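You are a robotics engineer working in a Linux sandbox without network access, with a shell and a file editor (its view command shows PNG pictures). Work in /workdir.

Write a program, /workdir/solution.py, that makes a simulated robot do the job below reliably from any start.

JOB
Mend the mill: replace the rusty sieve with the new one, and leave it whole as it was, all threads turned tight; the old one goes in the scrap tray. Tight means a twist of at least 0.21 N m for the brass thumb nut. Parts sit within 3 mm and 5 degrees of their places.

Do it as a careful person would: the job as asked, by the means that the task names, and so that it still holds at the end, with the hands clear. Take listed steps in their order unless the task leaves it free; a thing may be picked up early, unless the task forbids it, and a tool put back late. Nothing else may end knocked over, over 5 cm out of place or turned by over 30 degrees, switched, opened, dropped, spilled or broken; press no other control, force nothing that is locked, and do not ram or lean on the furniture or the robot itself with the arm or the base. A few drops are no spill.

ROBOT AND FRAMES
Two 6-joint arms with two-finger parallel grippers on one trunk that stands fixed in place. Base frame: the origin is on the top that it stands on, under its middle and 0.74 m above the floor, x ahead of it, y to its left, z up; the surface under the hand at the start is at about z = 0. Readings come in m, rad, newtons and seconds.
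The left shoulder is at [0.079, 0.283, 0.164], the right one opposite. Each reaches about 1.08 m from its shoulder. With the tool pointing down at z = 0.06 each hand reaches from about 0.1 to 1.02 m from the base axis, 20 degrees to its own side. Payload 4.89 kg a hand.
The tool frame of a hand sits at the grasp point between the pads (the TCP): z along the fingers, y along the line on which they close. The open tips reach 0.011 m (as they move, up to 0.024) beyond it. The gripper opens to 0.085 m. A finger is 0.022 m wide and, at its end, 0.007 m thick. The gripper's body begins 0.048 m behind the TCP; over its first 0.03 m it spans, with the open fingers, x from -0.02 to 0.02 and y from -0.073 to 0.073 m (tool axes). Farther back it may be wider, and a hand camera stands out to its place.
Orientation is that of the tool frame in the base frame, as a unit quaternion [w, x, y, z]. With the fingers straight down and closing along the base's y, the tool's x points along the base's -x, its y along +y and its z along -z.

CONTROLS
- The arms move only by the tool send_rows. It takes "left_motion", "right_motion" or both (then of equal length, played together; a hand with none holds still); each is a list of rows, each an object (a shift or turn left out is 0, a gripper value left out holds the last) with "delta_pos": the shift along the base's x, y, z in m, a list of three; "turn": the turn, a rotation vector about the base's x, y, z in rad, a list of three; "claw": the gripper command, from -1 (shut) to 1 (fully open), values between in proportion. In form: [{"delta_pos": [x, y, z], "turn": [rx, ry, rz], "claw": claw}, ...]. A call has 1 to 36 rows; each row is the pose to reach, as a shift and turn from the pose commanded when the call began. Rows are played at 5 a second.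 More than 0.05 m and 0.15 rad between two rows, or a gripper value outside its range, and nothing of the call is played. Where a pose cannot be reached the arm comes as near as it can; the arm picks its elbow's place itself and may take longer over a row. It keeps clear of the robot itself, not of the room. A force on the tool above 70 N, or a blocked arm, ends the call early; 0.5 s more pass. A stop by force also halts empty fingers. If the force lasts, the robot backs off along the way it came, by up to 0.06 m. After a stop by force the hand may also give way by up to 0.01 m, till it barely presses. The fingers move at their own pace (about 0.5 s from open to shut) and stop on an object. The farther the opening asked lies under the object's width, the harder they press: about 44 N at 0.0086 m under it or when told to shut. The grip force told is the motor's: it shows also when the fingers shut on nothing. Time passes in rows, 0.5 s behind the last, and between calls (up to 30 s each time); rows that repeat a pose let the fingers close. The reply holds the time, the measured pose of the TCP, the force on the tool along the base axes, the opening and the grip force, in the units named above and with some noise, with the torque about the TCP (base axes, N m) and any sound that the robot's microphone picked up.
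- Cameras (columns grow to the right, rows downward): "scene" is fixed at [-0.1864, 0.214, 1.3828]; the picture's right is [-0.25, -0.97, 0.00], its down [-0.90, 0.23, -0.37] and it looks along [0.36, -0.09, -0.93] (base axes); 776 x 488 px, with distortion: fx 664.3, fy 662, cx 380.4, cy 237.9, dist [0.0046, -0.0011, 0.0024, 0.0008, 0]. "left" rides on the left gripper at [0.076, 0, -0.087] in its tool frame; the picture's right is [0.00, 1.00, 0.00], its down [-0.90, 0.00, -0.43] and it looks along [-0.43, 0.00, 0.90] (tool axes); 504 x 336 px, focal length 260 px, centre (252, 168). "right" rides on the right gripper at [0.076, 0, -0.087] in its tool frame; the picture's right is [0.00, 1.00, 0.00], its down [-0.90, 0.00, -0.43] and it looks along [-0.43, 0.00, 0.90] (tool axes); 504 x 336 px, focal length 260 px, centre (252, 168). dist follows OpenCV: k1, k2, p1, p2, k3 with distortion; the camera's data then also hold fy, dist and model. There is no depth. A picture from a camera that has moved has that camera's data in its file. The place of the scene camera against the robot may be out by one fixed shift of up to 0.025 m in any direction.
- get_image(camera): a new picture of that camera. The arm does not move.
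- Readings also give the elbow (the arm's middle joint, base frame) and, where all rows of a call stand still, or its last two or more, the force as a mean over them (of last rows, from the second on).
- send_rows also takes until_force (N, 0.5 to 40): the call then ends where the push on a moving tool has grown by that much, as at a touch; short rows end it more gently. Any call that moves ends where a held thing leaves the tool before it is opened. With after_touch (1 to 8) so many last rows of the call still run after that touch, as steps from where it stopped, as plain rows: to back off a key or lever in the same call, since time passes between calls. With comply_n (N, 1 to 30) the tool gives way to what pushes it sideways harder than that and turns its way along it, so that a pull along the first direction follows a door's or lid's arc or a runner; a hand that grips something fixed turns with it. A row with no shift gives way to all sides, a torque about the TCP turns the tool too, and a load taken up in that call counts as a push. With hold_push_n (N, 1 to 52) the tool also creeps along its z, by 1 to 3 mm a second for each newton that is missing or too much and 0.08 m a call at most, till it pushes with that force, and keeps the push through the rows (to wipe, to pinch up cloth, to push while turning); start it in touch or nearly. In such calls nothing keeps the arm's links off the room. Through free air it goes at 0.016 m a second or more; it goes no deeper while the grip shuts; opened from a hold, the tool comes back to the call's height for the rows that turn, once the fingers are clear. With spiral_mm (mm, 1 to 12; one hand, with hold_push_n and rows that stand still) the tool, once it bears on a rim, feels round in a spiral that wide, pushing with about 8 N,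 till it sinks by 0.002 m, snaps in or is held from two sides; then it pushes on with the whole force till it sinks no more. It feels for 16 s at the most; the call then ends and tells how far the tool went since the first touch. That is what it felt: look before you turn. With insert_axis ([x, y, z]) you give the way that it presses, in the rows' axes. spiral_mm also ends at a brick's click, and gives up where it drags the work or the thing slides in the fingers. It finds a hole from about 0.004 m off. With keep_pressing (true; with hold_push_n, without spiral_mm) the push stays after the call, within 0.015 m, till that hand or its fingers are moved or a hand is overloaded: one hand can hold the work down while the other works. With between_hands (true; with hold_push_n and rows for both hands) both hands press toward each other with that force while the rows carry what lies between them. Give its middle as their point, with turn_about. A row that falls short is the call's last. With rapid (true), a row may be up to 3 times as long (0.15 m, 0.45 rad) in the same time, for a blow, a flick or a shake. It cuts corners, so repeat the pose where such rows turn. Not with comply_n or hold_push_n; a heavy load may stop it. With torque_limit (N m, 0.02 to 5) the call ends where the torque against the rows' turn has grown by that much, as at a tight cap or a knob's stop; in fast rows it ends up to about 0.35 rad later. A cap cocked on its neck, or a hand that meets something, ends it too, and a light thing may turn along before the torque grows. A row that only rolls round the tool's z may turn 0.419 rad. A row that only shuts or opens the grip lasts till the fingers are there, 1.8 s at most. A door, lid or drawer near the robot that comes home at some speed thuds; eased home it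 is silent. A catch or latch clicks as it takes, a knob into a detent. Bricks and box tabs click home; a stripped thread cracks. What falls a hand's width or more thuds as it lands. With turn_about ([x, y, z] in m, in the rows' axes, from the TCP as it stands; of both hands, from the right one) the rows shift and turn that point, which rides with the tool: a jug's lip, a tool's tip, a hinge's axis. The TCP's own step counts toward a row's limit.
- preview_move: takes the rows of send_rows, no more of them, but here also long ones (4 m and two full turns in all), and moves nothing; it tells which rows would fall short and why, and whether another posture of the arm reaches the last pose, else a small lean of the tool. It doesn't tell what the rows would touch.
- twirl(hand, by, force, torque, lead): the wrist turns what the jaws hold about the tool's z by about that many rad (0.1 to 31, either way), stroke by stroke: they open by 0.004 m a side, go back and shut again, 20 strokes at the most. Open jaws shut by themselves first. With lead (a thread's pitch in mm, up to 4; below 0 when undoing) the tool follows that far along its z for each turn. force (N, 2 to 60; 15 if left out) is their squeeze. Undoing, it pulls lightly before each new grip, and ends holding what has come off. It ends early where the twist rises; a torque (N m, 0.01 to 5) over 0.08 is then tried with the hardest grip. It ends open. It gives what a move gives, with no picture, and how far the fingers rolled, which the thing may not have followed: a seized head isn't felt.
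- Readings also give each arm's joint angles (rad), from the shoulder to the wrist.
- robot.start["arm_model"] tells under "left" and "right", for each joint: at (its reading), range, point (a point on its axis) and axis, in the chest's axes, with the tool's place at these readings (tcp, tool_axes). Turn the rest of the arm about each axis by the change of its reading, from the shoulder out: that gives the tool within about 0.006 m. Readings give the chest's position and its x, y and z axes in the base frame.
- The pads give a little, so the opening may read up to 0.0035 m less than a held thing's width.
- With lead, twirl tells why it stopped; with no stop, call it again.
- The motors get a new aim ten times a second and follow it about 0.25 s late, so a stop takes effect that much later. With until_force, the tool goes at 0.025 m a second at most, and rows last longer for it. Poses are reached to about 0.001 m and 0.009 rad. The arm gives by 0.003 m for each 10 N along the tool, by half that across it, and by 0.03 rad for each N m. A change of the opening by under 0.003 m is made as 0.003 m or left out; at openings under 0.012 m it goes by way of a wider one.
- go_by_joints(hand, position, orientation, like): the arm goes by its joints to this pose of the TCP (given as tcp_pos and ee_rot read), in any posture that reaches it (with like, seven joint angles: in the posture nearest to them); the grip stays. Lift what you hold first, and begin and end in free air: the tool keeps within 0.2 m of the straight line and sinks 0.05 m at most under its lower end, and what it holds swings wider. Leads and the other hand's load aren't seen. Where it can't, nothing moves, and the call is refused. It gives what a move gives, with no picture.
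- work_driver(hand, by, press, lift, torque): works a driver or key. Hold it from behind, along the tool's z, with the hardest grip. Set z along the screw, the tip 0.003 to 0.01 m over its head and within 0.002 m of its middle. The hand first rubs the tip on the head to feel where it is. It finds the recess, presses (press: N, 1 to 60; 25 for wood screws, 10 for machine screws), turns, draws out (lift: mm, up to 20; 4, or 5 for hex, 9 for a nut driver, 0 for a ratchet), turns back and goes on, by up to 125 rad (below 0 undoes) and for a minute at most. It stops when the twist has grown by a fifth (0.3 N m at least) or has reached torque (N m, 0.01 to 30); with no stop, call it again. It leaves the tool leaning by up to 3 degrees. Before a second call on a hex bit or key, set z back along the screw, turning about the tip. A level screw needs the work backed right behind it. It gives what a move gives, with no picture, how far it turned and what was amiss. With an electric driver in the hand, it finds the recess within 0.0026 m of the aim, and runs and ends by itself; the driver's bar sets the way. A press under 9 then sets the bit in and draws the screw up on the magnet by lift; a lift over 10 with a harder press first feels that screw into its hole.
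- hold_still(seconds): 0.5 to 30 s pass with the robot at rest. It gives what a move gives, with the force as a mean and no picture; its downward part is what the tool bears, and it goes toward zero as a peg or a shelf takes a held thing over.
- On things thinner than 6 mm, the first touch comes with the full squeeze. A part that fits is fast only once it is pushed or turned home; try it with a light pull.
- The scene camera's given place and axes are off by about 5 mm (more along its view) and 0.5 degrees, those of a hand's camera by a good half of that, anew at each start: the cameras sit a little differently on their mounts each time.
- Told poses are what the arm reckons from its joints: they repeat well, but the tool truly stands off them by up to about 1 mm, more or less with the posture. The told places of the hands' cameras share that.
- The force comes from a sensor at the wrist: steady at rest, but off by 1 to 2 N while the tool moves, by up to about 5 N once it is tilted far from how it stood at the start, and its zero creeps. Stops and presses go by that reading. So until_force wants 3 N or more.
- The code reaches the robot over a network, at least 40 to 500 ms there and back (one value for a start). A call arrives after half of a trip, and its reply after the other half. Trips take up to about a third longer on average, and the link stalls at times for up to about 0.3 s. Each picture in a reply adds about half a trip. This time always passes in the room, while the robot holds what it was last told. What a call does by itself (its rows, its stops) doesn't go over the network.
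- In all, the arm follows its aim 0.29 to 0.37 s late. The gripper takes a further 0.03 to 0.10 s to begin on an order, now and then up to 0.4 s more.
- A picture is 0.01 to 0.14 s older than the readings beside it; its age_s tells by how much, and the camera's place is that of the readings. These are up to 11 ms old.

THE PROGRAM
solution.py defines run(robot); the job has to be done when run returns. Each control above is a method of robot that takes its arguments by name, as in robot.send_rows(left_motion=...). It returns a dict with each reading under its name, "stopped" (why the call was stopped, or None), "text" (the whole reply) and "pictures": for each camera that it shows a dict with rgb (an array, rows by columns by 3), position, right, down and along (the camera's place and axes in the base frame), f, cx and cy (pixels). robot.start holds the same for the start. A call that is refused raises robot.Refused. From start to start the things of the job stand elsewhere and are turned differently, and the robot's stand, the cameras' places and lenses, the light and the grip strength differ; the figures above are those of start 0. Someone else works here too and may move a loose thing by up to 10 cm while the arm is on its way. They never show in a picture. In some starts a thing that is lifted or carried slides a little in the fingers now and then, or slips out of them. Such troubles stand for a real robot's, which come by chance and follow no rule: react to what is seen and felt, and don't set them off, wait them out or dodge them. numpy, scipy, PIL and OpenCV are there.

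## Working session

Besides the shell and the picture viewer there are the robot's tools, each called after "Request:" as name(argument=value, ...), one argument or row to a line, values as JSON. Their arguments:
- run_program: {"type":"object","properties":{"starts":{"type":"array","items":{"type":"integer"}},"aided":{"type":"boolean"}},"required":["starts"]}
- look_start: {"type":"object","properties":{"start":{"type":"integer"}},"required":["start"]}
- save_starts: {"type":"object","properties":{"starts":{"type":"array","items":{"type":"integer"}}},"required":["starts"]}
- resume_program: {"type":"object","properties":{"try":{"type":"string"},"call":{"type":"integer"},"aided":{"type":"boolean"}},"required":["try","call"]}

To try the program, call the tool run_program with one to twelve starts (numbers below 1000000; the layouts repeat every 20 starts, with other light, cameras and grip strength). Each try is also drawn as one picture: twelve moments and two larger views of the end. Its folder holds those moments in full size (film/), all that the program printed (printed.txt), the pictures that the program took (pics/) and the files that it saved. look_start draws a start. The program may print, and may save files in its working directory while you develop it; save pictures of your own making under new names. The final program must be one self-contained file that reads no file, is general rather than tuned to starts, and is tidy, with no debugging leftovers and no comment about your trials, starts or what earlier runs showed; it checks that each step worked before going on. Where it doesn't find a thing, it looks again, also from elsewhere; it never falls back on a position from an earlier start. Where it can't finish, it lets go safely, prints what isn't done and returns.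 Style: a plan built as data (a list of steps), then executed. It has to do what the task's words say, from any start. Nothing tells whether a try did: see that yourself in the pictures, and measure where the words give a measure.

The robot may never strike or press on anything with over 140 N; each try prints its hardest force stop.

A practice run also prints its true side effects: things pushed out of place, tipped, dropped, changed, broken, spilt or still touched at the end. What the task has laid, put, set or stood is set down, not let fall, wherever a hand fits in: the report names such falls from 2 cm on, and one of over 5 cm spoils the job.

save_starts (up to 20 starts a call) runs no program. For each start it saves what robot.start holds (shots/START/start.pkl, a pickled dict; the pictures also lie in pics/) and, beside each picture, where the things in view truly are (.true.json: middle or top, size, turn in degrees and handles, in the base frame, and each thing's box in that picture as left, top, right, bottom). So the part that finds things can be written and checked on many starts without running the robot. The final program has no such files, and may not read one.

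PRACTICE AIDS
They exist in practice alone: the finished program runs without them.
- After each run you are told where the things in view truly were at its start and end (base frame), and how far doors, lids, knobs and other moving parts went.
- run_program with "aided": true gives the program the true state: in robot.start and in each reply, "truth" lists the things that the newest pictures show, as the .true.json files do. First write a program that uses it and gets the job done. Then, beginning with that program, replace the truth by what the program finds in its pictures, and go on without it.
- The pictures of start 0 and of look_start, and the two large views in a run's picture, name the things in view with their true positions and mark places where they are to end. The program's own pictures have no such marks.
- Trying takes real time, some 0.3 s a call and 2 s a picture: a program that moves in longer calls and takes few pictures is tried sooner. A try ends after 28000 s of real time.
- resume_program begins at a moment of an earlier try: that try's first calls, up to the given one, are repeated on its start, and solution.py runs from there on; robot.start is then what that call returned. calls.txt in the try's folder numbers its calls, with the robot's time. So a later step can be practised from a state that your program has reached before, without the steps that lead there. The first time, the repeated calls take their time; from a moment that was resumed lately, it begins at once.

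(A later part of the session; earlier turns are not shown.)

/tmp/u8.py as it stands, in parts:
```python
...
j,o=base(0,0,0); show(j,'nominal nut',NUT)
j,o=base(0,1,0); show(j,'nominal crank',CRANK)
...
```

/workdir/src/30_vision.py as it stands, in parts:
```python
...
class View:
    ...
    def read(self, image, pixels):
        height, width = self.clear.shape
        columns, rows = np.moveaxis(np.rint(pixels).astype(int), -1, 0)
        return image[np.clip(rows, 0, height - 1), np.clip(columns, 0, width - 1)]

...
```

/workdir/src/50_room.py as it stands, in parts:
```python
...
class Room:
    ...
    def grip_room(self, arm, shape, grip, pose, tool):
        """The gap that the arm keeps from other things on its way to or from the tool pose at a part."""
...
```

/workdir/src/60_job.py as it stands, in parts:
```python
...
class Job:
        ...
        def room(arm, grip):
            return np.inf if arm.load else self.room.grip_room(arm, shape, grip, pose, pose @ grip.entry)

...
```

```bash
cd /workdir && sed -n 1,330p src/60_job.py
```

```text
# ---------------------------------------------------------------- the job

LOOKS = [(-30, 25), (-135, 0), (-15, 0), (105, 0)]      # yaw from the middle of the wrist's range, and lean
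SLANTS = [(yaw, -25) for yaw in (0, 120, -120, 60, -60, 150, -150, 90, -90, 30, -30)]
LOOKOUTS = [(0.30, 0.0), (0.35, -0.25), (0.35, 0.25), (0.55, 0.0)]
SURE = 0.45             # the least merit of a match that is believed
CERTAIN = 0.62          # the merit at which the search for a lost part ends at once
WRIST_SWING = 2.6       # rad to either side in a stroke on the nut
NUT_TORQUE = 0.33       # N m, well over the 0.21 that count as tight


class Job:
    def __init__(self, robot):
        self.robot, self.room = robot, Room()
        self.places = self.room.places
        self.left, self.right = self.arms = Arm(robot, 'left'), Arm(robot, 'right')
        self.holder = None          # the arm that holds the mill by its handle
        self.lost = set()           # things that have to be looked for
        self.brought = {}           # for each part, the goal at which it was last set down and seen
        self.nut_engaged = False    # whether the nut has been started on its thread again
        self.crank_yaw = None
        self.setbacks = 0           # troubles in the present step
        self.chance = np.random.default_rng(0)

    # -------- looking

    def arm_for(self, point):
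        return self.left if point[1] > self.room.mill.p[1] + 0.03 and self.holder is not self.left else self.right

    def use(self, arm):
        for other in self.arms:
            if other not in (arm, self.holder):
                other.park()

    def view(self, arm):
        picture = self.robot.get_image(camera=arm.side)['pictures'][arm.side]
        return View(picture, arm.pose, arm.width, arm.mount, self.places.get(MILL))

    def look(self, arm, pose):
        self.use(arm)
        arm.travel(pose, width=0.085)
        return self.view(arm)

    def look_round(self, arm, point, distance, looks=LOOKS):
        """Pictures of the point from those sides that show it, each from as near to distance as there is room."""
        self.use(arm)
        cloud = self.room.cloud()
        for look in looks:
            poses = (arm.looking_at(point, distance + extra, *look) for extra in np.arange(0, 0.2, 0.03))
            pose = next((pose for pose in poses if hand_gap(
                Pose.stack([pose + rise * UP for rise in (0, 0.04, 0.08)]), 0.085, cloud, BOARD_Z) > 0.02), None)
            if (pose and past_bowl(self.room.mill, pose(arm.eye.p), point)
                    and arm.reaches([pose.at_height(max(pose.z, SAFE_Z)), pose])):
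                yield self.look(arm, pose)

    def screen(self, view, shape):
        """Mask those pieces of other things that may hide the part or be taken for it."""
        for other, pose in self.places.items():
            for points in other.screens if other is not shape and other not in self.lost else ():
                view.mask(pose(points))
        return view

    def find_mill(self):
        for x, y in LOOKOUTS:
            arm, point = self.left if y > 0 else self.right, np.array([x, y, 0])
            view = self.look(arm, arm.looking_at(point, 0.48, *LOOKS[0]))
            match = search(MILL, [view], Pose(point), (0.15, 0.24, 0))
            note('mill', MILL, match)  #DEV
            if match.merit < SURE:
                continue
            if MILL not in self.places:
                self.places[MILL], self.room.origin = match.pose, match.pose.p
            elif level_distance(match.pose.p, self.room.mill.p) > 0.008:
                self.room.shift_mill(match.pose.p)
                self.sight_handle([view])
            return
        raise Trouble('the mill was not found')

    def calibrate(self, side):
        """Find how the hand's camera truly sits, from pictures of the mill taken from all round."""
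        arm = getattr(self, side)
        views = list(self.look_round(arm, self.room.mill(0.145 * UP), 0.182))
        if len(views) < 3:
            raise Trouble('the mill can not be looked at from all round')
        mill = search(MILL, views, self.room.mill, (0.012, 0.012, 0)).pose

        def scene(numbers):
            for view in views:
                view.camera = view.told @ Pose().nudged(numbers[:6])
            pose = mill + [*numbers[6:], 0]
            return [(view, shape, pose + shape.seat * UP) for view in views for shape in (MILL, NUT)]

        numbers = snap(scene, [0.003, 0.003, 0.004, 0.005, 0.005, 0.005, 0.003, 0.003], (12, 8, 5, 4, 3, 2, 2))
        mill = scene(numbers)[0][2]
        crank = search(CRANK, views, mill + CRANK.seat * UP, (0, 0, 0), yaws=range(0, 360, 2))
        note(f'calib {np.round(numbers * 1000, 1)}', MILL, Match(mill, merits(MILL, views, Pose.stack([mill]))[0]))  #DEV
        note('calib', CRANK, crank)  #DEV
        if min(merits(MILL, views, Pose.stack([mill]))[0], crank.merit) < SURE:
            raise Trouble('the pictures of the mill do not agree')
        arm.mount, self.crank_yaw = numbers[:6], crank.pose.yaw
        self.places.update({MILL: mill, CRANK: crank.pose})
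        for shape in (NUT, OLD_SIEVE):
            self.places[shape] = Pose(mill(shape.seat * UP))

    def sight_handle(self, views):
        """Turn the model of the mill so that its x points to the red handle. Tells whether that was seen."""
        degrees = np.arange(0, 360, 0.25)
        points = self.room.mill.p + polar(np.arange(0.14, 0.19, 0.005)[:, None], degrees, HANDLE_Z)
        red = np.max([view.tint('red', points)[0] for view in views], 0).mean(0)
        weights = np.maximum(red - red.max() / 2, 0) * (np.abs(wrap(degrees - degrees[red.argmax()])) < 15)
        if red.max() > 0.6:
            self.places[MILL] = upright(self.room.mill.p, bearing(weights @ polar(1, degrees)))
        note(f'handle {red.max():.2f}', MILL, Match(self.places[MILL], 0))  #DEV
        return red.max() > 0.6

    def sight_tray(self, view, centre, half):
        rough = search(TRAY, [view], Pose([*centre[:2], TRAY_FLOOR_Z]), half, yaws=range(0, 90, 15))
        match = search(TRAY, [view], rough.pose, (0.012, 0.012, 0), yaws=range(-12, 13, 3))
        note('tray', TRAY, match)  #DEV
        if match.merit > SURE:
            self.places[TRAY] = match.pose
        return match.merit > SURE

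    def survey(self):
        """Find the mill's handle, the tray and the new sieve."""
        views = []
        for view in self.look_round(self.left, self.room.origin + (0.03, 0, RIM_Z), 0.385):
            views.append(view)
            if TRAY not in self.places:
                self.sight_tray(view, self.room.origin, (0.15, 0.33, 0))
            if self.sight_handle(views) and TRAY in self.places:
                break
        else:
            raise Trouble('the tray or the handle of the mill was not found')
        match = search(NEW_SIEVE, views, Pose(self.room.origin + BOARD_Z * UP), (0.2, 0.33, 0))
        note('survey', NEW_SIEVE, match)  #DEV
        self.places[NEW_SIEVE] = match.pose
        if match.merit < SURE:
            self.lost.add(NEW_SIEVE)
            self.locate(NEW_SIEVE)

    def confirm(self, arm, shape, needed=True):
        """Check the part's place in a new picture, if it shows there, and better it."""
        view, pose = self.view(arm), self.places[shape]
        if not self.room.on_post(pose):
            self.screen(view, shape)
        if view.sees(view.outline(shape, pose)[0]).mean() < 0.35:
            note('confirm: hidden')  #DEV
            return
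        if pose.tilt < 0.1:
            match = search(shape, [view], pose, (0.012, 0.012, 0), range(-24, 25, 4) if shape.yaw_shows else (0,))
        else:
            match = refine(shape, [view], [pose], [0.001] * 3 + [0.015] * 3)
        note('confirm', shape, match)  #DEV
        if match.merit > SURE:
            if self.room.on_post(pose):
                self.room.shift_mill(match.pose.p)
            self.places[shape] = match.pose
        elif needed and (pose.tilt < 0.1 or match.merit < 0.6 * SURE):
            self.lost.add(shape)
            raise Trouble(f'the {shape.name} is not where it was expected')

    def seek(self, shape, point, distance, centre, half, rounds):
        """Look at the point from several sides and hunt for the part about centre: the match and the pictures."""
        looks = self.look_round(self.arm_for(point), point, distance, LOOKS + SLANTS)
        views = [self.screen(view, shape) for view in islice(looks, 4)]
        matches = [hunt(shape, views, centre, half, self.chance) for _ in range(rounds * (len(views) > 1))]
        return max(matches, key=lambda match: match.merit, default=Match(None, 0.0)), views

    def locate(self, shape):
        """Look for a lost part: where it was last, then in the mill, all over the board, and under the mill."""
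        if shape not in self.lost:
            return
        last, mill = self.places.pop(shape), self.room.mill
        points = [np.array([*last(shape.middle)[:2], RIM_Z]), mill(RIM_Z * UP),
                  *(self.room.origin + (0.08, y, RIM_Z) for y in (-0.2, 0.2)),
                  *mill(polar(0.06, np.array([60, 180, 300]), 0.02))]
        if level_distance(points[0], points[1]) < 0.06:
            del points[1]
        found, reach = [], np.full(3, 0.012 + 0.6 * np.ptp(shape.body, axis=0).max())
        try:
            for point in points:
                match, _ = self.seek(shape, point, 0.27, np.array([*point[:2], 0.08]), (0.18, 0.18, 0.08), 1)
                note('hunt far', shape, match) if match.pose else 0  #DEV
                if match.merit < SURE:
                    continue
                self.places[shape], middle = match.pose, match.pose(shape.middle)
                found.append(self.seek(shape, middle, 0.12 + reach[0], middle, reach, 3))
                note('hunt near', shape, found[-1][0]) if found[-1][0].pose else 0  #DEV
                del self.places[shape]
                if found[-1][0].merit > CERTAIN:
                    break
        finally:
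            self.places[shape] = last
        match, views = max(found, key=lambda find: find[0].merit, default=(Match(None, 0.0), []))
        if match.merit < SURE:
            raise Trouble(f'the {shape.name} was not found')
        stood = self.room.stood(shape, match.pose)
        self.places[shape] = search(shape, views, stood, (0, 0, 0)).pose if stood else match.pose
        self.lost.remove(shape)

    # -------- goals: each gives the poses in which a part may be put down

    def aside(self, shape):
        yaws = self.crank_yaw + ALL_ROUND
        return Pose.stack([upright(spot, yaw) for spot in self.room.free_spots(shape) for yaw in yaws])

    def tray(self, shape):
        centre = self.places[TRAY].p
        for view in self.look_round(self.arm_for(centre), centre, 0.38):
            if self.sight_tray(view, centre, (0.12, 0.12, 0)):
                return Pose.stack([upright(self.places[TRAY].p, yaw) for yaw in ALL_ROUND])
        raise Trouble('the scrap tray was not found')

    def post(self, shape):
        place = self.room.mill((shape.seat + THREAD_LENGTH * (shape is NUT)) * UP)
        return Pose.stack([upright(place, yaw) for yaw in ([self.crank_yaw] if shape is CRANK else ALL_ROUND)])

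    # -------- choosing

    def options(self, shape, rests, holds):
        """The (arm, grip) holds, each with each of its rests, handiest first. Setbacks shuffle them somewhat."""
        pose, options = self.places[shape], []
        for arm, grip in holds:
            take = pose @ grip.entry
            cost = 0.0 if arm.load else grip.cost + arm.strain(take) + 0.4 * arm.parked
            if cost < np.inf:
                places = rests(grip)
                leave = places @ grip.tool
                costs = (cost + arm.strain(leave) + np.abs(arm.yaw_of(leave) - arm.yaw_of(take)) / 900
                         + 2 * level_distance(places.p, pose.p)
                         + 0.3 * max(self.setbacks - 1, 0) * self.chance.random())
                options += [(costs[k], arm, grip, places, k) for k in np.flatnonzero(costs < np.inf)]
        return [option[1:] for option in sorted(options, key=lambda option: option[0])]

    def choose(self, shape, rests, holds):
        """The handiest (arm, grip, rest) for which there is room and reach, or None."""
        pose, options = self.places[shape], self.options(shape, rests, holds)

        def approach(arm, grip):
            standoff = (pose @ grip.entry).backed(STANDOFF)
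            return [] if arm.load else [standoff.at_height(max(standoff.z, SAFE_Z)), standoff, pose @ grip.entry]

        @lru_cache(None)
        def fitted(grip, play):
            return replace(grip, play=play) if grip.entry is grip.tool else grip

        @lru_cache(None)
        def room(arm, grip):
            return np.inf if arm.load else self.room.grip_room(arm, shape, grip, pose, pose @ grip.entry)

        @lru_cache(None)
        def gets(arm, grip):
            self.use(arm)
            return arm.load or arm.reaches(approach(arm, grip))

        for margin, play in ((0.005, 0.018), (0.002, 0.018), (0.0005, 0.010)):
            takes = ((arm, fitted(grip, play), places[k]) for arm, grip, places, k in options
                     if room(arm, fitted(grip, play)) > margin and gets(arm, grip))
            moves = ((arm, grip, rest) for arm, grip, rest in islice(takes, 600)
                     if self.room.grip_room(arm, shape, grip, rest, rest @ grip.tool) > margin)
            for arm, grip, rest in islice(moves, 30):
                start, leave = pose @ grip.hoist @ grip.tool, rest @ grip.tool
                way = self.room.way(arm, Load(shape, grip, grip.tool.inverse), start, rest)
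                if way and arm.reaches([*approach(arm, grip), *way[0], way[1], leave, leave.backed(STANDOFF)]):
                    note(f'choose {arm.side} margin {margin} thick {grip.thickness} cost {grip.cost:.2f} take {arm.yaw_of(start):.0f}/{180 - start.tilt:.0f} leave {arm.yaw_of(leave):.0f}/{180 - leave.tilt:.0f} exits {len(way[0])}', shape, Match(rest, 0))  #DEV
                    return arm, grip, rest
        return None

    def choose_aside(self, shape, holds):
        """Choose a move to a free spot that leaves the part upright, or else as near to upright as may be.
        Left on its side, its top points away from the mill, where there is room to stand it up."""
        spots = self.aside(shape)
        for tilt in shape.rest_tilts:
            def rests(grip):
                tipped = Pose(r=turn(unit(np.cross(grip.tool.r[:, 2], -UP)), tilt))
                places = spots @ (tipped + [*-tipped(shape.middle * UP)[:2], -tipped(shape.body)[:, 2].min()])
                outward = places.r[:, 1, 2] * np.sign(places.p[:, 1] - self.room.mill.p[1])
                return places[(outward > 0.6) | (tilt < 90)]

            choice = self.choose(shape, rests if tilt else lambda grip: spots, holds)
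            if choice:
                return choice
        raise Trouble(f'there is no room to move the {shape.name}')

    # -------- handling

    def take(self, arm, shape, grip):
        def entry():
            return self.places[shape] @ grip.entry

        self.use(arm)
        for least_height in (SAFE_Z, 0.0):
            standoff = entry().backed(STANDOFF)
            arm.travel(standoff.at_height(max(standoff.z, least_height)), grip.opening)
            self.confirm(arm, shape)
        arm.trim(entry().backed(STANDOFF))
        self.brought.pop(shape, None)
        self.lost.add(shape)
        if arm.move(entry(), 0.01, until_force=5):
            arm.trim(entry())
        if np.linalg.norm(arm.pose.p - entry().p) > 0.004:
            raise Trouble(f'the fingers did not get to the {shape.name}')
        if grip.entry is not grip.tool:
            self.places[shape] @= grip.hoist
            arm.go(self.places[shape] @ grip.tool, 0.004, until_force=6)
        arm.jaws(grip.squeeze)
        if not arm.grips(grip):
            raise Trouble(f'the fingers did not get the {shape.name}')
        self.lost.remove(shape)
        self.confirm(arm, shape, needed=False)
        arm.load = Load(shape, grip, arm.pose.inverse @ self.places[shape])

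    def lift(self, arm, poses):
        """Draw the load out along the poses, yielding sideways where it binds."""
        shift, stops = np.zeros(3), 0
        for pose in poses:
            before = arm.force
            while not arm.move(pose + shift, 0.005, until_force=5):
                stops += 1
                if stops > 6:
                    raise Trouble(f'the {arm.load.shape.name} is stuck')
                shift += np.clip(0.0003 * (arm.force - before), -0.002, 0.002) * (1, 1, 0)
                arm.move(Pose([*(pose.p + shift)[:2], arm.aim.z], pose.r), 0.005, until_force=5)

    def carry(self, arm, rest, goal):
        """Take the load to its rest, put it down there and let go. If it was or is tilted, it is looked at anew."""
        shape, level = arm.load.shape, max((arm.pose @ arm.load.pose).tilt, rest.tilt) < 3
        way = self.room.way(arm, arm.load, arm.aim, rest)
        if not way:
```

```bash
cd /workdir && sed -n 330,620p src/60_job.py
```

```text
        if not way:
            raise Trouble(f'there is no way for the {shape.name}')
        self.lift(arm, way[0])
        arm.go(way[1], 0.03)
        if goal is Job.post:
            self.thread(arm, rest)
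        else:
            self.set_down(arm, (rest @ arm.load.pose.inverse).z)
        self.release(arm)
        if level:
            self.places[shape] = upright([*self.places[shape].p[:2], rest.z], self.places[shape].yaw)
            self.confirm(arm, shape)
        else:
            self.lost.add(shape)
            self.locate(shape)
        if self.places[shape].tilt < 0.1:
            self.brought[shape] = goal

    def set_down(self, arm, z):
        """Lower the load till it is borne, as is expected with the TCP at z."""
        arm.move(arm.aim.at_height(min(arm.aim.z, z + 0.035)), 0.02)
        arm.move(arm.aim.at_height(min(arm.aim.z, z + 0.010)), 0.005, until_force=4)
        for _ in range(4):
            before = arm.pose.z
            arm.move(arm.aim.at_height(z - 0.018), 0.002, until_force=3.5)
            if arm.pose.z < z + 0.003 or arm.pose.z > before - 0.002:
                return

    def sight_load(self, arm):
        """See whether the load has slid in the fingers, and where the mill stands."""
        view, load = self.view(arm), arm.load
        expected = arm.pose @ load.pose
        held = search(load.shape, [view], expected, (0.002, 0.002, 0.009),
                      range(-12, 13, 4) if load.shape.yaw_shows else (0,), height_doubt=0.003)
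        note(f'held {np.round((held.pose.p - expected.p) * 1000, 1)}', load.shape, held)  #DEV
        if held.merit > SURE and np.linalg.norm(held.pose(load.shape.middle) - expected(load.shape.middle)) > 0.003:
            load.pose = arm.pose.inverse @ held.pose
        view.mask((arm.pose @ load.pose)(load.shape.body))
        mill = search(MILL, [view], self.room.mill, (0.015, 0.015, 0))
        if mill.merit < 0.7 * SURE:
            raise Trouble('the mill is not where it was expected')
        self.room.shift_mill(mill.pose.p)
        shapes = [shape for shape in self.room.assembly() if shape is not load.shape]
        shift = snap(lambda numbers: [(view, shape, self.places[shape] + [*numbers, 0]) for shape in shapes],
                     [0.003, 0.003], (6, 4, 3, 2, 2))
        self.room.shift_mill(self.room.mill.p + [*shift, 0])
        note('hover', MILL, Match(self.room.mill, mill.merit))  #DEV

    def thread(self, arm, rest):
        """Slip the load over the post, down to its rest."""
        for _ in range(3):
            hover = arm.aim
            self.sight_load(arm)
            held = arm.pose @ arm.load.pose
            twist = turn(UP, wrap(rest.yaw - held.yaw) * arm.load.shape.yaw_shows)
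            seated = Pose(self.room.mill(rest.z * UP) + twist @ (arm.pose.p - held.p), twist @ arm.aim.r)
            above = seated + (POST_TOP + 0.005 - rest.z) * UP
            arm.go(above, 0.01)
            arm.trim(above)
            if arm.sink(seated.z):
                return
            self.lift(arm, [arm.aim.at_height(hover.z + 0.004)])
        raise Trouble(f'the {arm.load.shape.name} does not go onto the post')

    def release(self, arm):
        load, arm.load = arm.load, None
        self.places[load.shape] = arm.pose @ load.pose
        arm.jaws(load.grip.opening)
        arm.move(arm.aim.backed(STANDOFF), 0.015)

    def lay_aside(self, arm):
        shape = arm.load.shape
        self.places[shape] = arm.aim @ arm.load.grip.tool.inverse
        self.carry(arm, self.choose_aside(shape, [(arm, arm.load.grip)])[2], Job.aside)

    def advance(self, shape, goal):
        """One move of the part: to its goal or, where it has to be stood up or got clear first, to the board."""
        holds, choice = list(product(self.arms, shape.grips)), None
        if goal is not Job.aside and self.places[shape].tilt < 0.1:
            rests = goal(self, shape)
            choice = self.choose(shape, lambda grip: rests, holds)
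        arm, grip, rest = choice or self.choose_aside(shape, holds)
        self.take(arm, shape, grip)
        self.carry(arm, rest, goal if choice else Job.aside)

    def uncover_nut(self):
        """Take the crank out of the bowl, with the nut that has fallen onto its blade."""
        on_blade = self.places[CRANK].inverse @ self.places[NUT]
        self.lost.add(NUT)
        self.bring(CRANK, Job.aside)
        self.places[NUT] = self.places[CRANK] @ on_blade

    def bring(self, shape, goal):
        """Take the part to its goal, and first see to what stands in the way of that."""
        for _ in range(7):
            if self.brought.get(shape) is goal:
                return
            self.locate(shape)
            pose = self.places[shape]
            if shape is NUT and pose.z < RIM_Z and self.room.in_bowl(NUT, pose) and CRANK in self.room.assembly():
                self.uncover_nut()
            elif shape is NUT and goal is Job.post and self.brought.get(CRANK) is not Job.post:
                self.bring(NUT, Job.aside)
                self.bring(CRANK, Job.post)
            else:
                self.advance(shape, goal)
        if self.brought.get(shape) is not goal:
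            raise Trouble(f'the {shape.name} could not be brought into place')

    def scrap(self, shape):
        """Bring the part to the scrap tray, and see that it lies inside."""
        self.bring(shape, Job.tray)
        self.tray(shape)
        if not self.room.in_tray(self.places[shape](shape.body)):
            del self.brought[shape]
            raise Trouble(f'the {shape.name} does not lie inside the tray')

    # -------- the thumb nut

    def hold_handle(self):
        arm = self.left if self.room.mill.r[1, 0] > 0 else self.right

        def tool():
            return Pose(self.room.mill((0.168, 0, HANDLE_Z)), pointing_down(self.room.mill.yaw - 180, -20)).backed(0.008)

        self.use(arm)
        arm.travel(tool().backed(0.055), width=0.055)
        if not self.sight_handle([self.view(arm)]):
            raise Trouble('the handle is not where it was expected')
        arm.go(tool().backed(0.055), 0.01)
        arm.go(tool(), 0.01, until_force=5)
        self.holder = arm
        arm.jaws(0.020)
        if not 0.0205 < arm.width < 0.030:
            raise Trouble('the fingers did not get the handle')

    def free_handle(self):
        arm, self.holder = self.holder, None
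        if arm:
            arm.jaws(0.05)
            arm.move(arm.aim.backed(0.06), 0.02)
            arm.park()

    def grip_nut(self, yaw):
        """Hold the mill with one hand and grip the nut from above with the other."""
        self.hold_handle()
        arm, nut = self.right if self.holder is self.left else self.left, self.places[NUT]
        tool = Pose(nut.p + 0.028 * UP, pointing_down(arm.middle_yaw + yaw))
        grip = Grip(nut.inverse @ tool, 0.032, 0.0)
        self.take(arm, NUT, grip)
        return arm

    def regrip_nut(self, arm, wrist):
        load, arm.load = arm.load, None
        self.places[NUT] = arm.pose @ load.pose
        arm.jaws(0.042)
        arm.roll(wrist - arm.wrist)
        arm.jaws(load.grip.squeeze)
        arm.load = Load(NUT, load.grip, load.grip.tool.inverse)

    def unscrew(self):
        self.locate(NUT)
        if not self.room.on_post(self.places[NUT]):
            return
        arm = self.grip_nut(-130)
        lead = PITCH / (2 * np.pi)
        arm.roll(-0.6, pace=0.12, advance=-0.6 * lead)
        for _ in range(14):
            angle = -WRIST_SWING - arm.wrist
            arm.roll(angle, advance=angle * lead)
            low = arm.aim
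            if (low @ arm.load.pose).z > NUT.seat + 0.6 * THREAD_LENGTH:
                if arm.move(low + 0.005 * UP, 0.001, until_force=3):
                    self.free_handle()
                    self.lay_aside(arm)
                    return
                arm.go(low)
            self.regrip_nut(arm, WRIST_SWING)
        self.release(arm)
        raise Trouble('the nut does not come off')

    def screw(self):
        if not self.nut_engaged:
            self.bring(NUT, Job.post)
        arm = self.grip_nut(145)
        self.nut_engaged = True
        arm.move(arm.aim + -0.002 * UP, 0.001, until_force=3)
        for _ in range(12):
            angle, left = WRIST_SWING - arm.wrist, (arm.aim @ arm.load.pose).z - NUT.seat
            advance = np.clip(angle * PITCH / (2 * np.pi), 0, max(left + 0.001, 0))
            if not arm.roll(angle, 0.4 if left > 0.0025 else 0.2, advance, torque_limit=0.15):
                break
            self.regrip_nut(arm, -WRIST_SWING)
        load, arm.load = arm.load, None
        tight = any('rose to the torque' in arm.twirl(by=3.0, force=30, torque=NUT_TORQUE, lead=PITCH * 1000)
                    for _ in range(3))
        self.places[NUT] = upright((arm.pose @ load.pose).p)
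        arm.jaws(load.grip.opening)
        arm.move(arm.aim.backed(STANDOFF), 0.015)
        self.free_handle()
        if not tight:
            raise Trouble('the nut does not get tight')

    def inspect(self):
        """See that the crank and the nut sit at their heights."""
        views = list(self.look_round(self.right, self.room.mill(0.145 * UP), 0.182, LOOKS[1:]))
        for shape in (NUT, CRANK):
            seated = upright(self.room.mill(shape.seat * UP), self.crank_yaw)
            match = search(shape, views, seated, (0.006, 0.006, 0.009), range(-30, 31, 5) if shape.yaw_shows else (0,), 0.003)
            note('inspect', shape, match)  #DEV
            if match.merit < SURE or abs(match.pose.z - shape.seat) > 0.003:
                raise Trouble(f'the {shape.name} is not seated')

    # -------- getting clear

    def let_go(self):
        """After a trouble: put down what is held, and take the hands away from the work."""
        for arm in self.arms:
            if arm is self.holder:
                continue
            if arm.load and arm.grips(arm.load.grip) and not self.holder:
                with suppress(Trouble):
                    self.lay_aside(arm)
            if arm.load:
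                shape = arm.load.shape
                if arm.grips(arm.load.grip):
                    with suppress(Trouble):
                        arm.move(arm.aim.at_height(0.02), 0.004, until_force=4)
                self.release(arm)
                self.lost.add(shape)
            elif arm.aim.z < SAFE_Z - 0.002:
                arm.jaws(max(arm.width + 0.008, 0.038))
                arm.move(arm.aim.backed(STANDOFF), 0.01, until_force=8)
            arm.rise()
        self.free_handle()

    def park(self):
        for arm in sorted(self.arms, key=lambda arm: -np.linalg.norm(arm.aim.p - arm.home.p)):
            arm.park()


PLAN = [
    ('clear the view', Job.park),
    ('find the mill', Job.find_mill),
    ('sight in the right camera', Job.calibrate, 'right'),
    ('sight in the left camera', Job.calibrate, 'left'),
    ('find the handle, the tray and the new sieve', Job.survey),
    ('unscrew the thumb nut', Job.unscrew),
    ('lay the thumb nut aside', Job.bring, NUT, Job.aside),
    ('lay the crank aside', Job.bring, CRANK, Job.aside),
    ('put the rusty sieve in the scrap tray', Job.scrap, OLD_SIEVE),
    ('seat the new sieve', Job.bring, NEW_SIEVE, Job.post),
    ('put the crank back', Job.bring, CRANK, Job.post),
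    ('put the thumb nut on the post', Job.bring, NUT, Job.post),
    ('screw the thumb nut tight', Job.screw),
    ('inspect the mill', Job.inspect),
    ('take the hands away', Job.park),
]
ATTEMPTS = 8


def run(robot):
    robot = Spy(robot)  #DEV
    job = Job(robot)
    spy_on(job)  #DEV
    for number, (title, action, *arguments) in enumerate(PLAN):
        note(f'===== {title}')  #DEV
        for job.setbacks in range(ATTEMPTS):
            try:
                action(job, *arguments)
                break
            except (Trouble, robot.Refused) as trouble:
                print(f'{title}: {trouble}')
                note(f'!!!!! {title}: {trouble}')  #DEV
                with suppress(Trouble, robot.Refused):
                    job.let_go()
                    job.find_mill()
        else:
            with suppress(Trouble, robot.Refused):
                job.park()
            print('Not done:', '; '.join(step[0] for step in PLAN[number:]))
            return
    print('The mill is mended.')
```

```bash
cd /workdir && cat /tmp/u4.py; echo -----; cat /tmp/u8.py; echo -----; cat dev/off.py; echo ----; cat dev/bench.py; echo ----; cat dev/drop.py; echo ----; cat dev/hook.py; echo ---; cat dev/build.py; cat /tmp/ed.py
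```

```text
exec(open('/workdir/dev/off.py').read())
H=lambda j,s:list(product(j.arms,s.grips))
def show(j,tag,shape):
    t=time.time()
    try: arm,g,rest=j.choose_aside(shape,H(j,shape))
    except Trouble as e: print(tag,'FAIL',f'{time.time()-t:.1f}s'); return
    P=j.places[shape]; a,b=P@g.tool,rest@g.tool
    w=j.room.way(arm,Load(shape,g,g.tool.inverse),a,rest)
    print(tag,arm.side,f'thick {g.thickness} take {arm.yaw_of(a):.0f}/{180-a.tilt:.0f}',f'leave {arm.yaw_of(b):.0f}/{180-b.tilt:.0f}',(rest.p-j.room.origin)*1000,round(rest.tilt),'room',round(j.room.grip_room(shape,g,P),4),round(j.room.grip_room(shape,g,rest),4),'exits',len(w[0]),f'{time.time()-t:.1f}s')
def lying(shape,p,yaw,tilt,spin=0):
    T=Pose(r=turn(UP,yaw)@turn(Y,tilt)@turn(UP,spin)); return T+np.r_[p[:2]-T(shape.middle)[:2],BOARD_Z-T(shape.body)[:,2].min()]
if __name__=='__main__':
  rng=np.random.default_rng(0)
  for k in range(6):
    j=fakejob(); o=j.room.origin
    j.places[CRANK]=upright(o+[0.14,-0.25,0.012],-90); j.places[NUT]=Pose(o+[0.12,-0.12,0.012]); j.places[OLD_SIEVE]=Pose(j.places[TRAY].p)
    j.places[NEW_SIEVE]=lying(NEW_SIEVE,o+polar(rng.uniform(0.15,0.2),rng.uniform(90,120)),rng.uniform(0,360),152)
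    show(j,'upside-down sieve',NEW_SIEVE)
-----
exec(open('/tmp/u4.py').read().split("if __name__")[0])
rng=np.random.default_rng(0)
def base(crank=True,nut=True,old=True):
    j=fakejob(); o=j.room.origin
    if crank: j.places[CRANK]=upright(o+[0.14,-0.25,0.012],-90)
    if nut: j.places[NUT]=Pose(o+[0.12,-0.12,0.012])
    if old: j.places[OLD_SIEVE]=Pose(j.places[TRAY].p)
    return j,o
j,o=base(0,0,0); show(j,'nominal nut',NUT)
j,o=base(0,1,0); show(j,'nominal crank',CRANK)
for k in range(5):
    j,o=base(); j.places[NEW_SIEVE]=lying(NEW_SIEVE,o+polar(rng.uniform(0.16,0.21),rng.uniform(90,120)),rng.uniform(0,360),154); show(j,'upside-down sieve',NEW_SIEVE)
for az in (100,-100,180,20):
    j,o=base(); j.places[NEW_SIEVE]=Pose(o+polar(0.0425,az,0.085),turn(UP,az)@turn(Y,139)); show(j,f'sieve in bowl {az}',NEW_SIEVE)
for k in range(6):
    j,o=base(1,1,0); j.places[NUT]=Pose(o+[0.14,0.2,0.012]); j.places[CRANK]=lying(CRANK,o+polar(rng.uniform(0.18,0.24),rng.uniform(-70,-40)),rng.uniform(0,360),116,rng.choice([-60,60])); show(j,'crank on side',CRANK)
for tilt in (0,180,180,44,135):
    j,o=base(1,0,0); j.places[NUT]=lying(NUT,o+polar(0.04,rng.uniform(0,360)),rng.uniform(0,360),tilt)+0.039*UP; show(j,f'nut on sieve {tilt}',NUT)
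for tilt in (0,180,135):
    j,o=base(1,0,0); j.places[NUT]=lying(NUT,j.places[CRANK](polar(0.033,40)),rng.uniform(0,360),tilt)+0.002*UP; show(j,f'nut on blade {tilt}',NUT)
for r,tilt in ((0.13,180),(0.09,0),(0.09,180),(0.05,0),(0.05,180)):
    j,o=base(0,0,0); j.places[NUT]=lying(NUT,o+polar(r,-42),rng.uniform(0,360),tilt); show(j,f'nut by mill {r} {tilt}',NUT)
-----
"""offline helpers: load saved pictures as Views"""
import glob, pickle, sys, os, time
_src=''.join(l for f in sorted(glob.glob('/workdir/src/*.py')) for l in open(f) if '#DEV' not in l)
exec(compile(_src,'src','exec'))
def q2r(q): return Rotation.from_quat([q[1],q[2],q[3],q[0]]).as_matrix()
def loadview(f,mount=None):
    p=pickle.load(open(f,'rb')); h='left' if f.endswith('_l.pkl') else 'right'; L=p['last']
    if 'rgb' not in p: p['rgb']=cv2.imread(f[:-3]+'png')[:,:,::-1].copy()
    tool=Pose(L[h+'_tcp_pos'],q2r(L[h+'_ee_rot']))
    if mount is None: mount=p.get('mount',np.zeros(6))
    v=View(p,tool,L[h+'_width'],mount); v.rgb=p['rgb']; v.tool=tool; v.hand=h; v.file=f; v.width=L[h+'_width']
    v.T={t['name']:t for t in (p['truth'] or [])}
    v.places={k:Pose(*x) for k,x in p.get('places',{}).items()}; v.mill=v.places.get('mill')
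    return v
def truepose(t):
    c=np.array(t.get('centre',t.get('top'))); n=t['name']
    if 'bowl' in n: return upright(np.r_[(c-turn(UP,t['yaw'])@[-0.0237,0.0237,0])[:2],0],t['yaw']+135)
    if 'crank' in n: return upright(c-polar(0.017,t['yaw'],0.06),t['yaw'])
    if 'nut' in n: return upright(c-[0,0,0.0085])
    if 'sieve' in n: return upright(c-[0,0,0.012])
    if 'scrap' in n: return upright(c,t['yaw']+90)
def draw(v,items,scale=2,crop=None):
    im=cv2.resize(v.rgb,None,fx=scale,fy=scale,interpolation=cv2.INTER_CUBIC)
    m=cv2.resize(v.clear,None,fx=scale,fy=scale,interpolation=0)==0; im[m]=im[m]*0.7+np.array([0,0,70])
    for s,P in items:
        for u in (v.project(v.outline(s,P)[0])+0.5)*scale-0.5:
            if abs(u).max()<5000: cv2.circle(im,(int(round(u[0])),int(round(u[1]))),1 if scale>2 else 0,(0,255,0),-1)
    if crop is not None:
        u=v.project(crop[0])*scale; h=int(crop[1]*scale); H,W=im.shape[:2]; im=np.pad(im,((2*h,2*h),(2*h,2*h),(0,0))); x,y=np.clip(u,-h,[W+h,H+h]).astype(int)+2*h; im=im[y-h:y+h,x-h:x+h]
    return np.ascontiguousarray(im)
def sheet(f,ims,cols):
    h=max(i.shape[0] for i in ims); w=max(i.shape[1] for i in ims); M=np.zeros((h*((len(ims)+cols-1)//cols),w*cols,3),np.uint8)
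    for k,i in enumerate(ims): M[k//cols*h:k//cols*h+i.shape[0],k%cols*w:k%cols*w+i.shape[1]]=i
    cv2.imwrite(f,M[:,:,::-1])
RUNS=sorted(glob.glob('/workdir/runs/01[23]_start*'),key=lambda s:int(s.split('start')[1]))
np.set_printoptions(precision=2,suppress=True,linewidth=200)
MOUNT=pickle.load(open('/workdir/dev/mounts.pkl','rb'))
def cview(f):
    m=MOUNT[os.path.basename(os.path.dirname(f)),f[-5]]; v=loadview(f,m[0]); v.mill=Pose(m[1]); v.off=np.r_[m[2],0]
    if 'vegetable mill bowl' in v.T: v.mill=truepose(v.T['vegetable mill bowl'])+v.off
    return v
NAMES={'brass thumb nut':NUT,'mill crank':CRANK,'rusty sieve':OLD_SIEVE,'new sieve':NEW_SIEVE}
class FakeRobot:
    class Refused(Exception): pass
    start=pickle.load(open('/workdir/shots/1/start.pkl','rb'))
    def preview_move(s,**k): return {'text':'every row is in reach'}
def fakejob():
    j=Job(FakeRobot()); j.use=lambda arm: None
    m=np.array([0.235,0.034,0]); j.room.origin=m; j.crank_yaw=-90
    j.places.update({MILL:upright(m,45),CRANK:upright(m+0.054*UP,-90),NUT:Pose(m+0.138*UP),OLD_SIEVE:Pose(m+0.048*UP),NEW_SIEVE:Pose(m+[-0.045,0.19,0.012]),TRAY:Pose(m+[-0.025,-0.225,0.016])})
    return j
----
exec(open('/workdir/dev/off.py').read())
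import re
TN={'thumb nut':('brass thumb nut',NUT,[0,0,0.0085]),'crank':('mill crank',CRANK,[0.017,0,0.06]),'new sieve':('new sieve',NEW_SIEVE,[0,0,0.012]),'rusty sieve':('rusty sieve',OLD_SIEVE,[0,0,0.012])}
def hunts(pattern):
    for R in sorted(glob.glob('/workdir/runs/'+pattern)):
        L=open(R+'/log.txt').read().split('\n'); pics=[]
        for l in L:
            if ' picture ' in l: pics.append(l.split()[-1])
            elif l.startswith('*'):
                m=re.match(r'\* hunt (far|near) (thumb nut|crank|new sieve|rusty sieve) p=\[(.*?)\] yaw=(\S+) tilt=(\S+) merit=(\S+)',l)
                if m and pics:
                    name,shape,mid=TN[m[2]]
                    yield dict(tag=R.split('/')[-1]+' '+m[1],kind=m[1],shape=shape,name=name,mid=mid,files=[f'{R}/{p}.pkl' for p in pics],line=l)
                pics=[]
def truth_of(h,views):
    for v in views:
        if h['name'] in v.T: return v.T[h['name']]
def aim_of(views,d):
    return np.mean([v.camera(d*UP) for v in views],0)
def meet(views):
    A=sum(np.eye(3)-np.outer(v.camera.r[:,2],v.camera.r[:,2]) for v in views); b=sum((np.eye(3)-np.outer(v.camera.r[:,2],v.camera.r[:,2]))@v.camera.p for v in views)
    return np.linalg.solve(A,b)
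----
# ---- dev: deliberate drops
import hashlib as _h
_D = {'rng': None, 'plan': None, 'n': -1, 'r': None}
_carry, _send = Job.carry, Arm.send
def _dcarry(self, arm, rest, goal):
    if _D['rng'] is None:
        _D['rng'] = np.random.default_rng(int(_h.md5(self.robot.start['pictures']['scene']['rgb'].tobytes()).hexdigest()[:8], 16))
        _D['plan'] = DROP_PLAN(_D['rng']); note(f"DROP plan {_D['plan']}")
    key = (arm.load.shape.name, 'on' if self.room.on_post(rest) else 'off')
    _D['r'] = _D['plan'].pop(key, None); _D['key'] = key; _D['mill'] = self.room.mill.p
    try: _carry(self, arm, rest, goal)
    finally: _D['r'] = None
def _dsend(self, poses, width=None, **options):
    if _D['r'] is not None and self.load:
        d = lambda P: level_distance((P @ self.load.pose).p, _D['mill']) - _D['r']
        for i, P in enumerate(poses):
            prev = poses[i - 1] if i else self.aim
            if d(P) * d(prev) < 0:
                s = d(prev) / (d(prev) - d(P)); r, _D['r'] = _D['r'], None
                _send(self, poses[:i] + [Pose(prev.p + s * (P.p - prev.p), P.r)] * 2, width, **options)
                note(f"DROP {_D['key']} at r={r:.3f}")
                _send(self, [self.aim], self.load.grip.thickness + 0.008)
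    return _send(self, poses, width, **options)
Job.carry, Arm.send = _dcarry, _dsend
def DROP_PLAN(rng):
    plan = {}
    for names in (['thumb nut'], ['crank'], ['rusty sieve', 'new sieve']):
        if rng.random() < 0.67:
            name = names[rng.integers(len(names))]
            way = {'rusty sieve': 'off', 'new sieve': 'on'}.get(name) or ['on', 'off'][rng.integers(2)]
            plan[name, way] = round(rng.uniform(0.01, 0.15), 3)
    return plan
----
# ---- dev hook
import pickle as _pk, time as _time, builtins as _b
_log = open('log.txt', 'w')
_S = {'n': 0, 'truth': {}, 't': 0, 'job': None}
_TN = {'thumb nut': 'brass thumb nut', 'crank': 'mill crank', 'mill': 'vegetable mill bowl', 'scrap tray': 'scrap'}
def _say(*a): _b.print(*a, file=_log, flush=True)
def _true(shape):
    t = _S['truth'].get(_TN.get(shape.name, shape.name))
    if not t: return None, None
    c = np.array(t.get('centre', t.get('top')))
    if shape is MILL: c = np.r_[(c - turn(UP, t['yaw']) @ [-0.0237, 0.0237, 0])[:2], 0]
    return c, t
def note(tag, shape=None, match=None):
    s = f"* {tag}"
    if shape is not None:
        P = match.pose; s += f" {shape.name} p={np.round(P.p * 1000, 1)} yaw={P.yaw:.1f} tilt={P.tilt:.1f} merit={match.merit:.2f}"
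        c, t = _true(shape)
        if c is not None and not tag.startswith('choose'):
            mid = {NUT: [0, 0, 0.0085], CRANK: [0.017, 0, 0.06], OLD_SIEVE: [0, 0, 0.012], NEW_SIEVE: [0, 0, 0.012]}.get(shape, [0, 0, 0])
            s += f" ERR={np.round((P(mid) - c) * 1000, 1)} trueyaw={t.get('yaw')} truetilt={t.get('tilt')}"
    _say(s + f" cpu={_time.process_time():.0f}")
def spy_on(job): _S['job'] = job
class Spy:
    def __init__(s, robot):
        s.r = robot; s.start = robot.start; s.Refused = robot.Refused; s.last = robot.start; s.calls = 0
    def __getattr__(s, name):
        def call(**k):
            s.calls += 1
            try: r = getattr(s.r, name)(**k)
            except s.Refused as e: _say(f'#{s.calls} REFUSED', name, e); raise
            if name == 'get_image':
                _S['n'] += 1; cam = k['camera']; pic = dict(r['pictures'][cam])
                _S['truth'] = {x['name']: x for x in (r.get('truth') or [])}
                job = _S['job']; arm = getattr(job, cam, None)
                f = f"{_S['n']:03d}_{cam[0]}"
                cv2.imwrite(f + '.png', pic.pop('rgb')[:, :, ::-1])
                pic.update(truth=r.get('truth'), last={a: b for a, b in s.last.items() if a not in ('pictures', 'truth', 'arm_model')},
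                           mount=None if arm is None else arm.mount, places={sh.name: (P.p, P.r) for sh, P in job.places.items()})
                _pk.dump(pic, open(f + '.pkl', 'wb')); _say(f'#{s.calls} picture {f}')
            elif name == 'preview_move':
                if 'every row' not in r['text']: _say(f'#{s.calls} preview', r['text'][:150])
            else:
                s.last = r; h = k.get('hand') or ('left' if 'left_motion' in k else 'right')
                opt = {a: b for a, b in k.items() if not a.endswith('motion')}
                extra = [l for l in r['text'].split('\n') if not l.startswith(('left', 'right', 'chest', 'time', 'stopped'))]
                w, *v = r[h + '_ee_rot']; M = Rotation.from_quat([*v, w]).as_matrix() @ DOWNWARD
                _say(f"#{s.calls} [{r['time']:.0f}] {h[0]} {np.round(np.array(r[h + '_tcp_pos']) * 1000, 1)} yaw={bearing((M[0, 0] + M[1, 1], M[1, 0] - M[0, 1])):.0f}/{np.degrees(np.arccos(min(1, M[2, 2]))):.0f} w={r[h + '_width'] * 1000:.1f} F={r[h + '_contact_force']} Mz={r[h + '_moment'][2]} {opt or ''} {str(r['stopped'] or '')[:60]} {' '.join(extra)[:200]}")
            return r
        return call
---
import sys, glob, re
# build.py final | dev [extra files]
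src = ''.join(open(f).read() for f in sorted(glob.glob('/workdir/src/*.py')))
if sys.argv[1] == 'final':
    src = ''.join(l for l in src.splitlines(True) if '#DEV' not in l)
else:
    src += '\n' + open('/workdir/dev/hook.py').read() + ''.join('\n' + open(f).read() for f in sys.argv[2:])
compile(src, 'solution.py', 'exec')
open('/workdir/solution.py', 'w').write(src)
print(len(src.splitlines()), 'lines')
def sub(f, a, b):
    f = '/workdir/src/' + {'G': '10_geometry.py', 'P': '20_parts.py', 'V': '30_vision.py', 'A': '40_arm.py', 'R': '50_room.py', 'J': '60_job.py'}[f]
    s = open(f).read(); assert s.count(a) == 1, (f, s.count(a), a[:70]); open(f, 'w').write(s.replace(a, b))
def span(f, a, b, new):
    f = '/workdir/src/' + {'G': '10_geometry.py', 'P': '20_parts.py', 'V': '30_vision.py', 'A': '40_arm.py', 'R': '50_room.py', 'J': '60_job.py'}[f]
    s = open(f).read(); i = s.index(a); j = s.index(b, i + 1) if b else len(s); open(f, 'w').write(s[:i] + new + s[j:])
```

```bash
cd /workdir && python3 - <<'E'
s=open('/tmp/u4.py').read()
s=s.replace("P=j.places[shape]; a,b=P@g.tool,rest@g.tool","P=j.places[shape]; a,b=P@g.hoist@g.tool,rest@g.tool")
s=s.replace("j.room.grip_room(shape,g,P)","j.room.grip_room(arm,shape,g,P,P@g.entry)").replace("j.room.grip_room(shape,g,rest)","j.room.grip_room(arm,shape,g,rest,rest@g.tool)")
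s=s.replace("f'thick {g.thickness} take","f'thick {g.thickness} cost {g.cost:.2f} entry {180-(P@g.entry).tilt:.0f} take")
open('/tmp/u4.py','w').write(s)
E
cp /tmp/u4.py dev/u4.py; cp /tmp/u8.py dev/u8.py; cp /tmp/ed.py dev/ed.py; time timeout 560 python3 /tmp/u8.py
```

```text
nominal nut right thick 0.032 cost 0.00 entry 0 take 0/0 leave 0/0 [ 120. -120.   12.] 0 room 0.0135 0.0101 exits 1 0.4s
nominal crank left thick 0.02 cost 0.00 entry 0 take -90/0 leave -60/0 [120. 260.  12.] 0 room 0.0113 0.03 exits 1 0.2s
upside-down sieve left thick 0.004 cost 3.35 entry 30 take 93/30 leave -15/60 [ 41.55 225.8   38.96] 30 room 0.0073 0.03 exits 1 0.6s
upside-down sieve left thick 0.004 cost 3.35 entry 30 take 70/30 leave -15/60 [ 41.55 225.8   38.96] 30 room 0.0068 0.03 exits 1 0.4s
upside-down sieve left thick 0.004 cost 3.35 entry 34 take -51/34 leave -30/60 [ 43.  225.2  39. ] 30 room 0.0071 0.03 exits 1 0.4s
upside-down sieve left thick 0.004 cost 3.35 entry 30 take 79/30 leave -15/60 [ 41.55 225.8   38.96] 30 room 0.0135 0.03 exits 1 0.5s
upside-down sieve left thick 0.004 cost 3.35 entry 34 take -31/34 leave -30/60 [ 43.  225.2  39. ] 30 room 0.0174 0.03 exits 1 0.6s
sieve in bowl 100 FAIL 3.5s
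sieve in bowl -100 FAIL 3.5s
sieve in bowl 180 FAIL 4.5s
sieve in bowl 20 FAIL 4.9s
crank on side right thick 0.02 cost 0.30 entry 56 take 15/56 leave 90/60 [ 160. -260.   12.] 0 room 0.0101 0.008 exits 1 0.1s
crank on side right thick 0.02 cost 0.40 entry 41 take 45/41 leave 30/50 [ 138.04 -232.68   31.93] 25 room 0.0097 0.03 exits 1 0.2s
crank on side right thick 0.02 cost 0.30 entry 56 take 42/56 leave 90/60 [ 160. -180.   12.] 0 room 0.0259 0.0052 exits 1 0.1s
crank on side right thick 0.02 cost 0.30 entry 56 take 67/56 leave 90/60 [ 160. -180.   12.] 0 room 0.03 0.0052 exits 1 0.1s
crank on side right thick 0.02 cost 0.40 entry 41 take 140/41 leave 90/50 [ 160.   -285.36   31.92] 25 room 0.0131 0.03 exits 1 0.2s
crank on side right thick 0.02 cost 0.40 entry 63 take 113/63 leave 90/60 [ 160. -220.   12.] 0 room 0.0014 0.03 exits 1 0.2s
nut on sieve 0 right thick 0.032 cost 0.40 entry 0 take -10/0 leave 0/0 [ 100. -180.   12.] 0 room 0.003 0.0053 exits 1 6.0s
nut on sieve 180 FAIL 9.0s
nut on sieve 180 FAIL 8.6s
nut on sieve 44 FAIL 27.9s
nut on sieve 135 right thick 0.032 cost 0.90 entry 0 take 140/0 leave 60/45 [ 104.25 -172.64   27.8 ] 90 room 0.0057 0.0067 exits 1 9.3s
nut on blade 0 right thick 0.032 cost 0.70 entry 15 take -8/15 leave -0/15 [ 120. -140.   12.] 0 room 0.0075 0.0196 exits 3 1.9s
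nut on blade 180 FAIL 4.1s
nut on blade 135 FAIL 4.7s
nut by mill 0.13 180 right thick 0.032 cost 1.00 entry 60 take -90/60 leave 60/50 [ 156.01 -166.92   24.37] 70 room 0.0068 0.0095 exits 1 2.0s
nut by mill 0.09 0 right thick 0.032 cost 0.50 entry 30 take -47/30 leave -30/30 [ 120. -120.   12.] 0 room 0.007 0.0157 exits 3 1.7s
nut by mill 0.09 180 right thick 0.032 cost 1.00 entry 60 take -64/60 leave 60/50 [ 156.01 -166.92   24.37] 70 room 0.0067 0.0095 exits 1 1.9s
nut by mill 0.05 0 FAIL 30.3s
nut by mill 0.05 180 FAIL 9.0s
real	2m17.738s
user	2m17.817s
sys	0m0.032s
```

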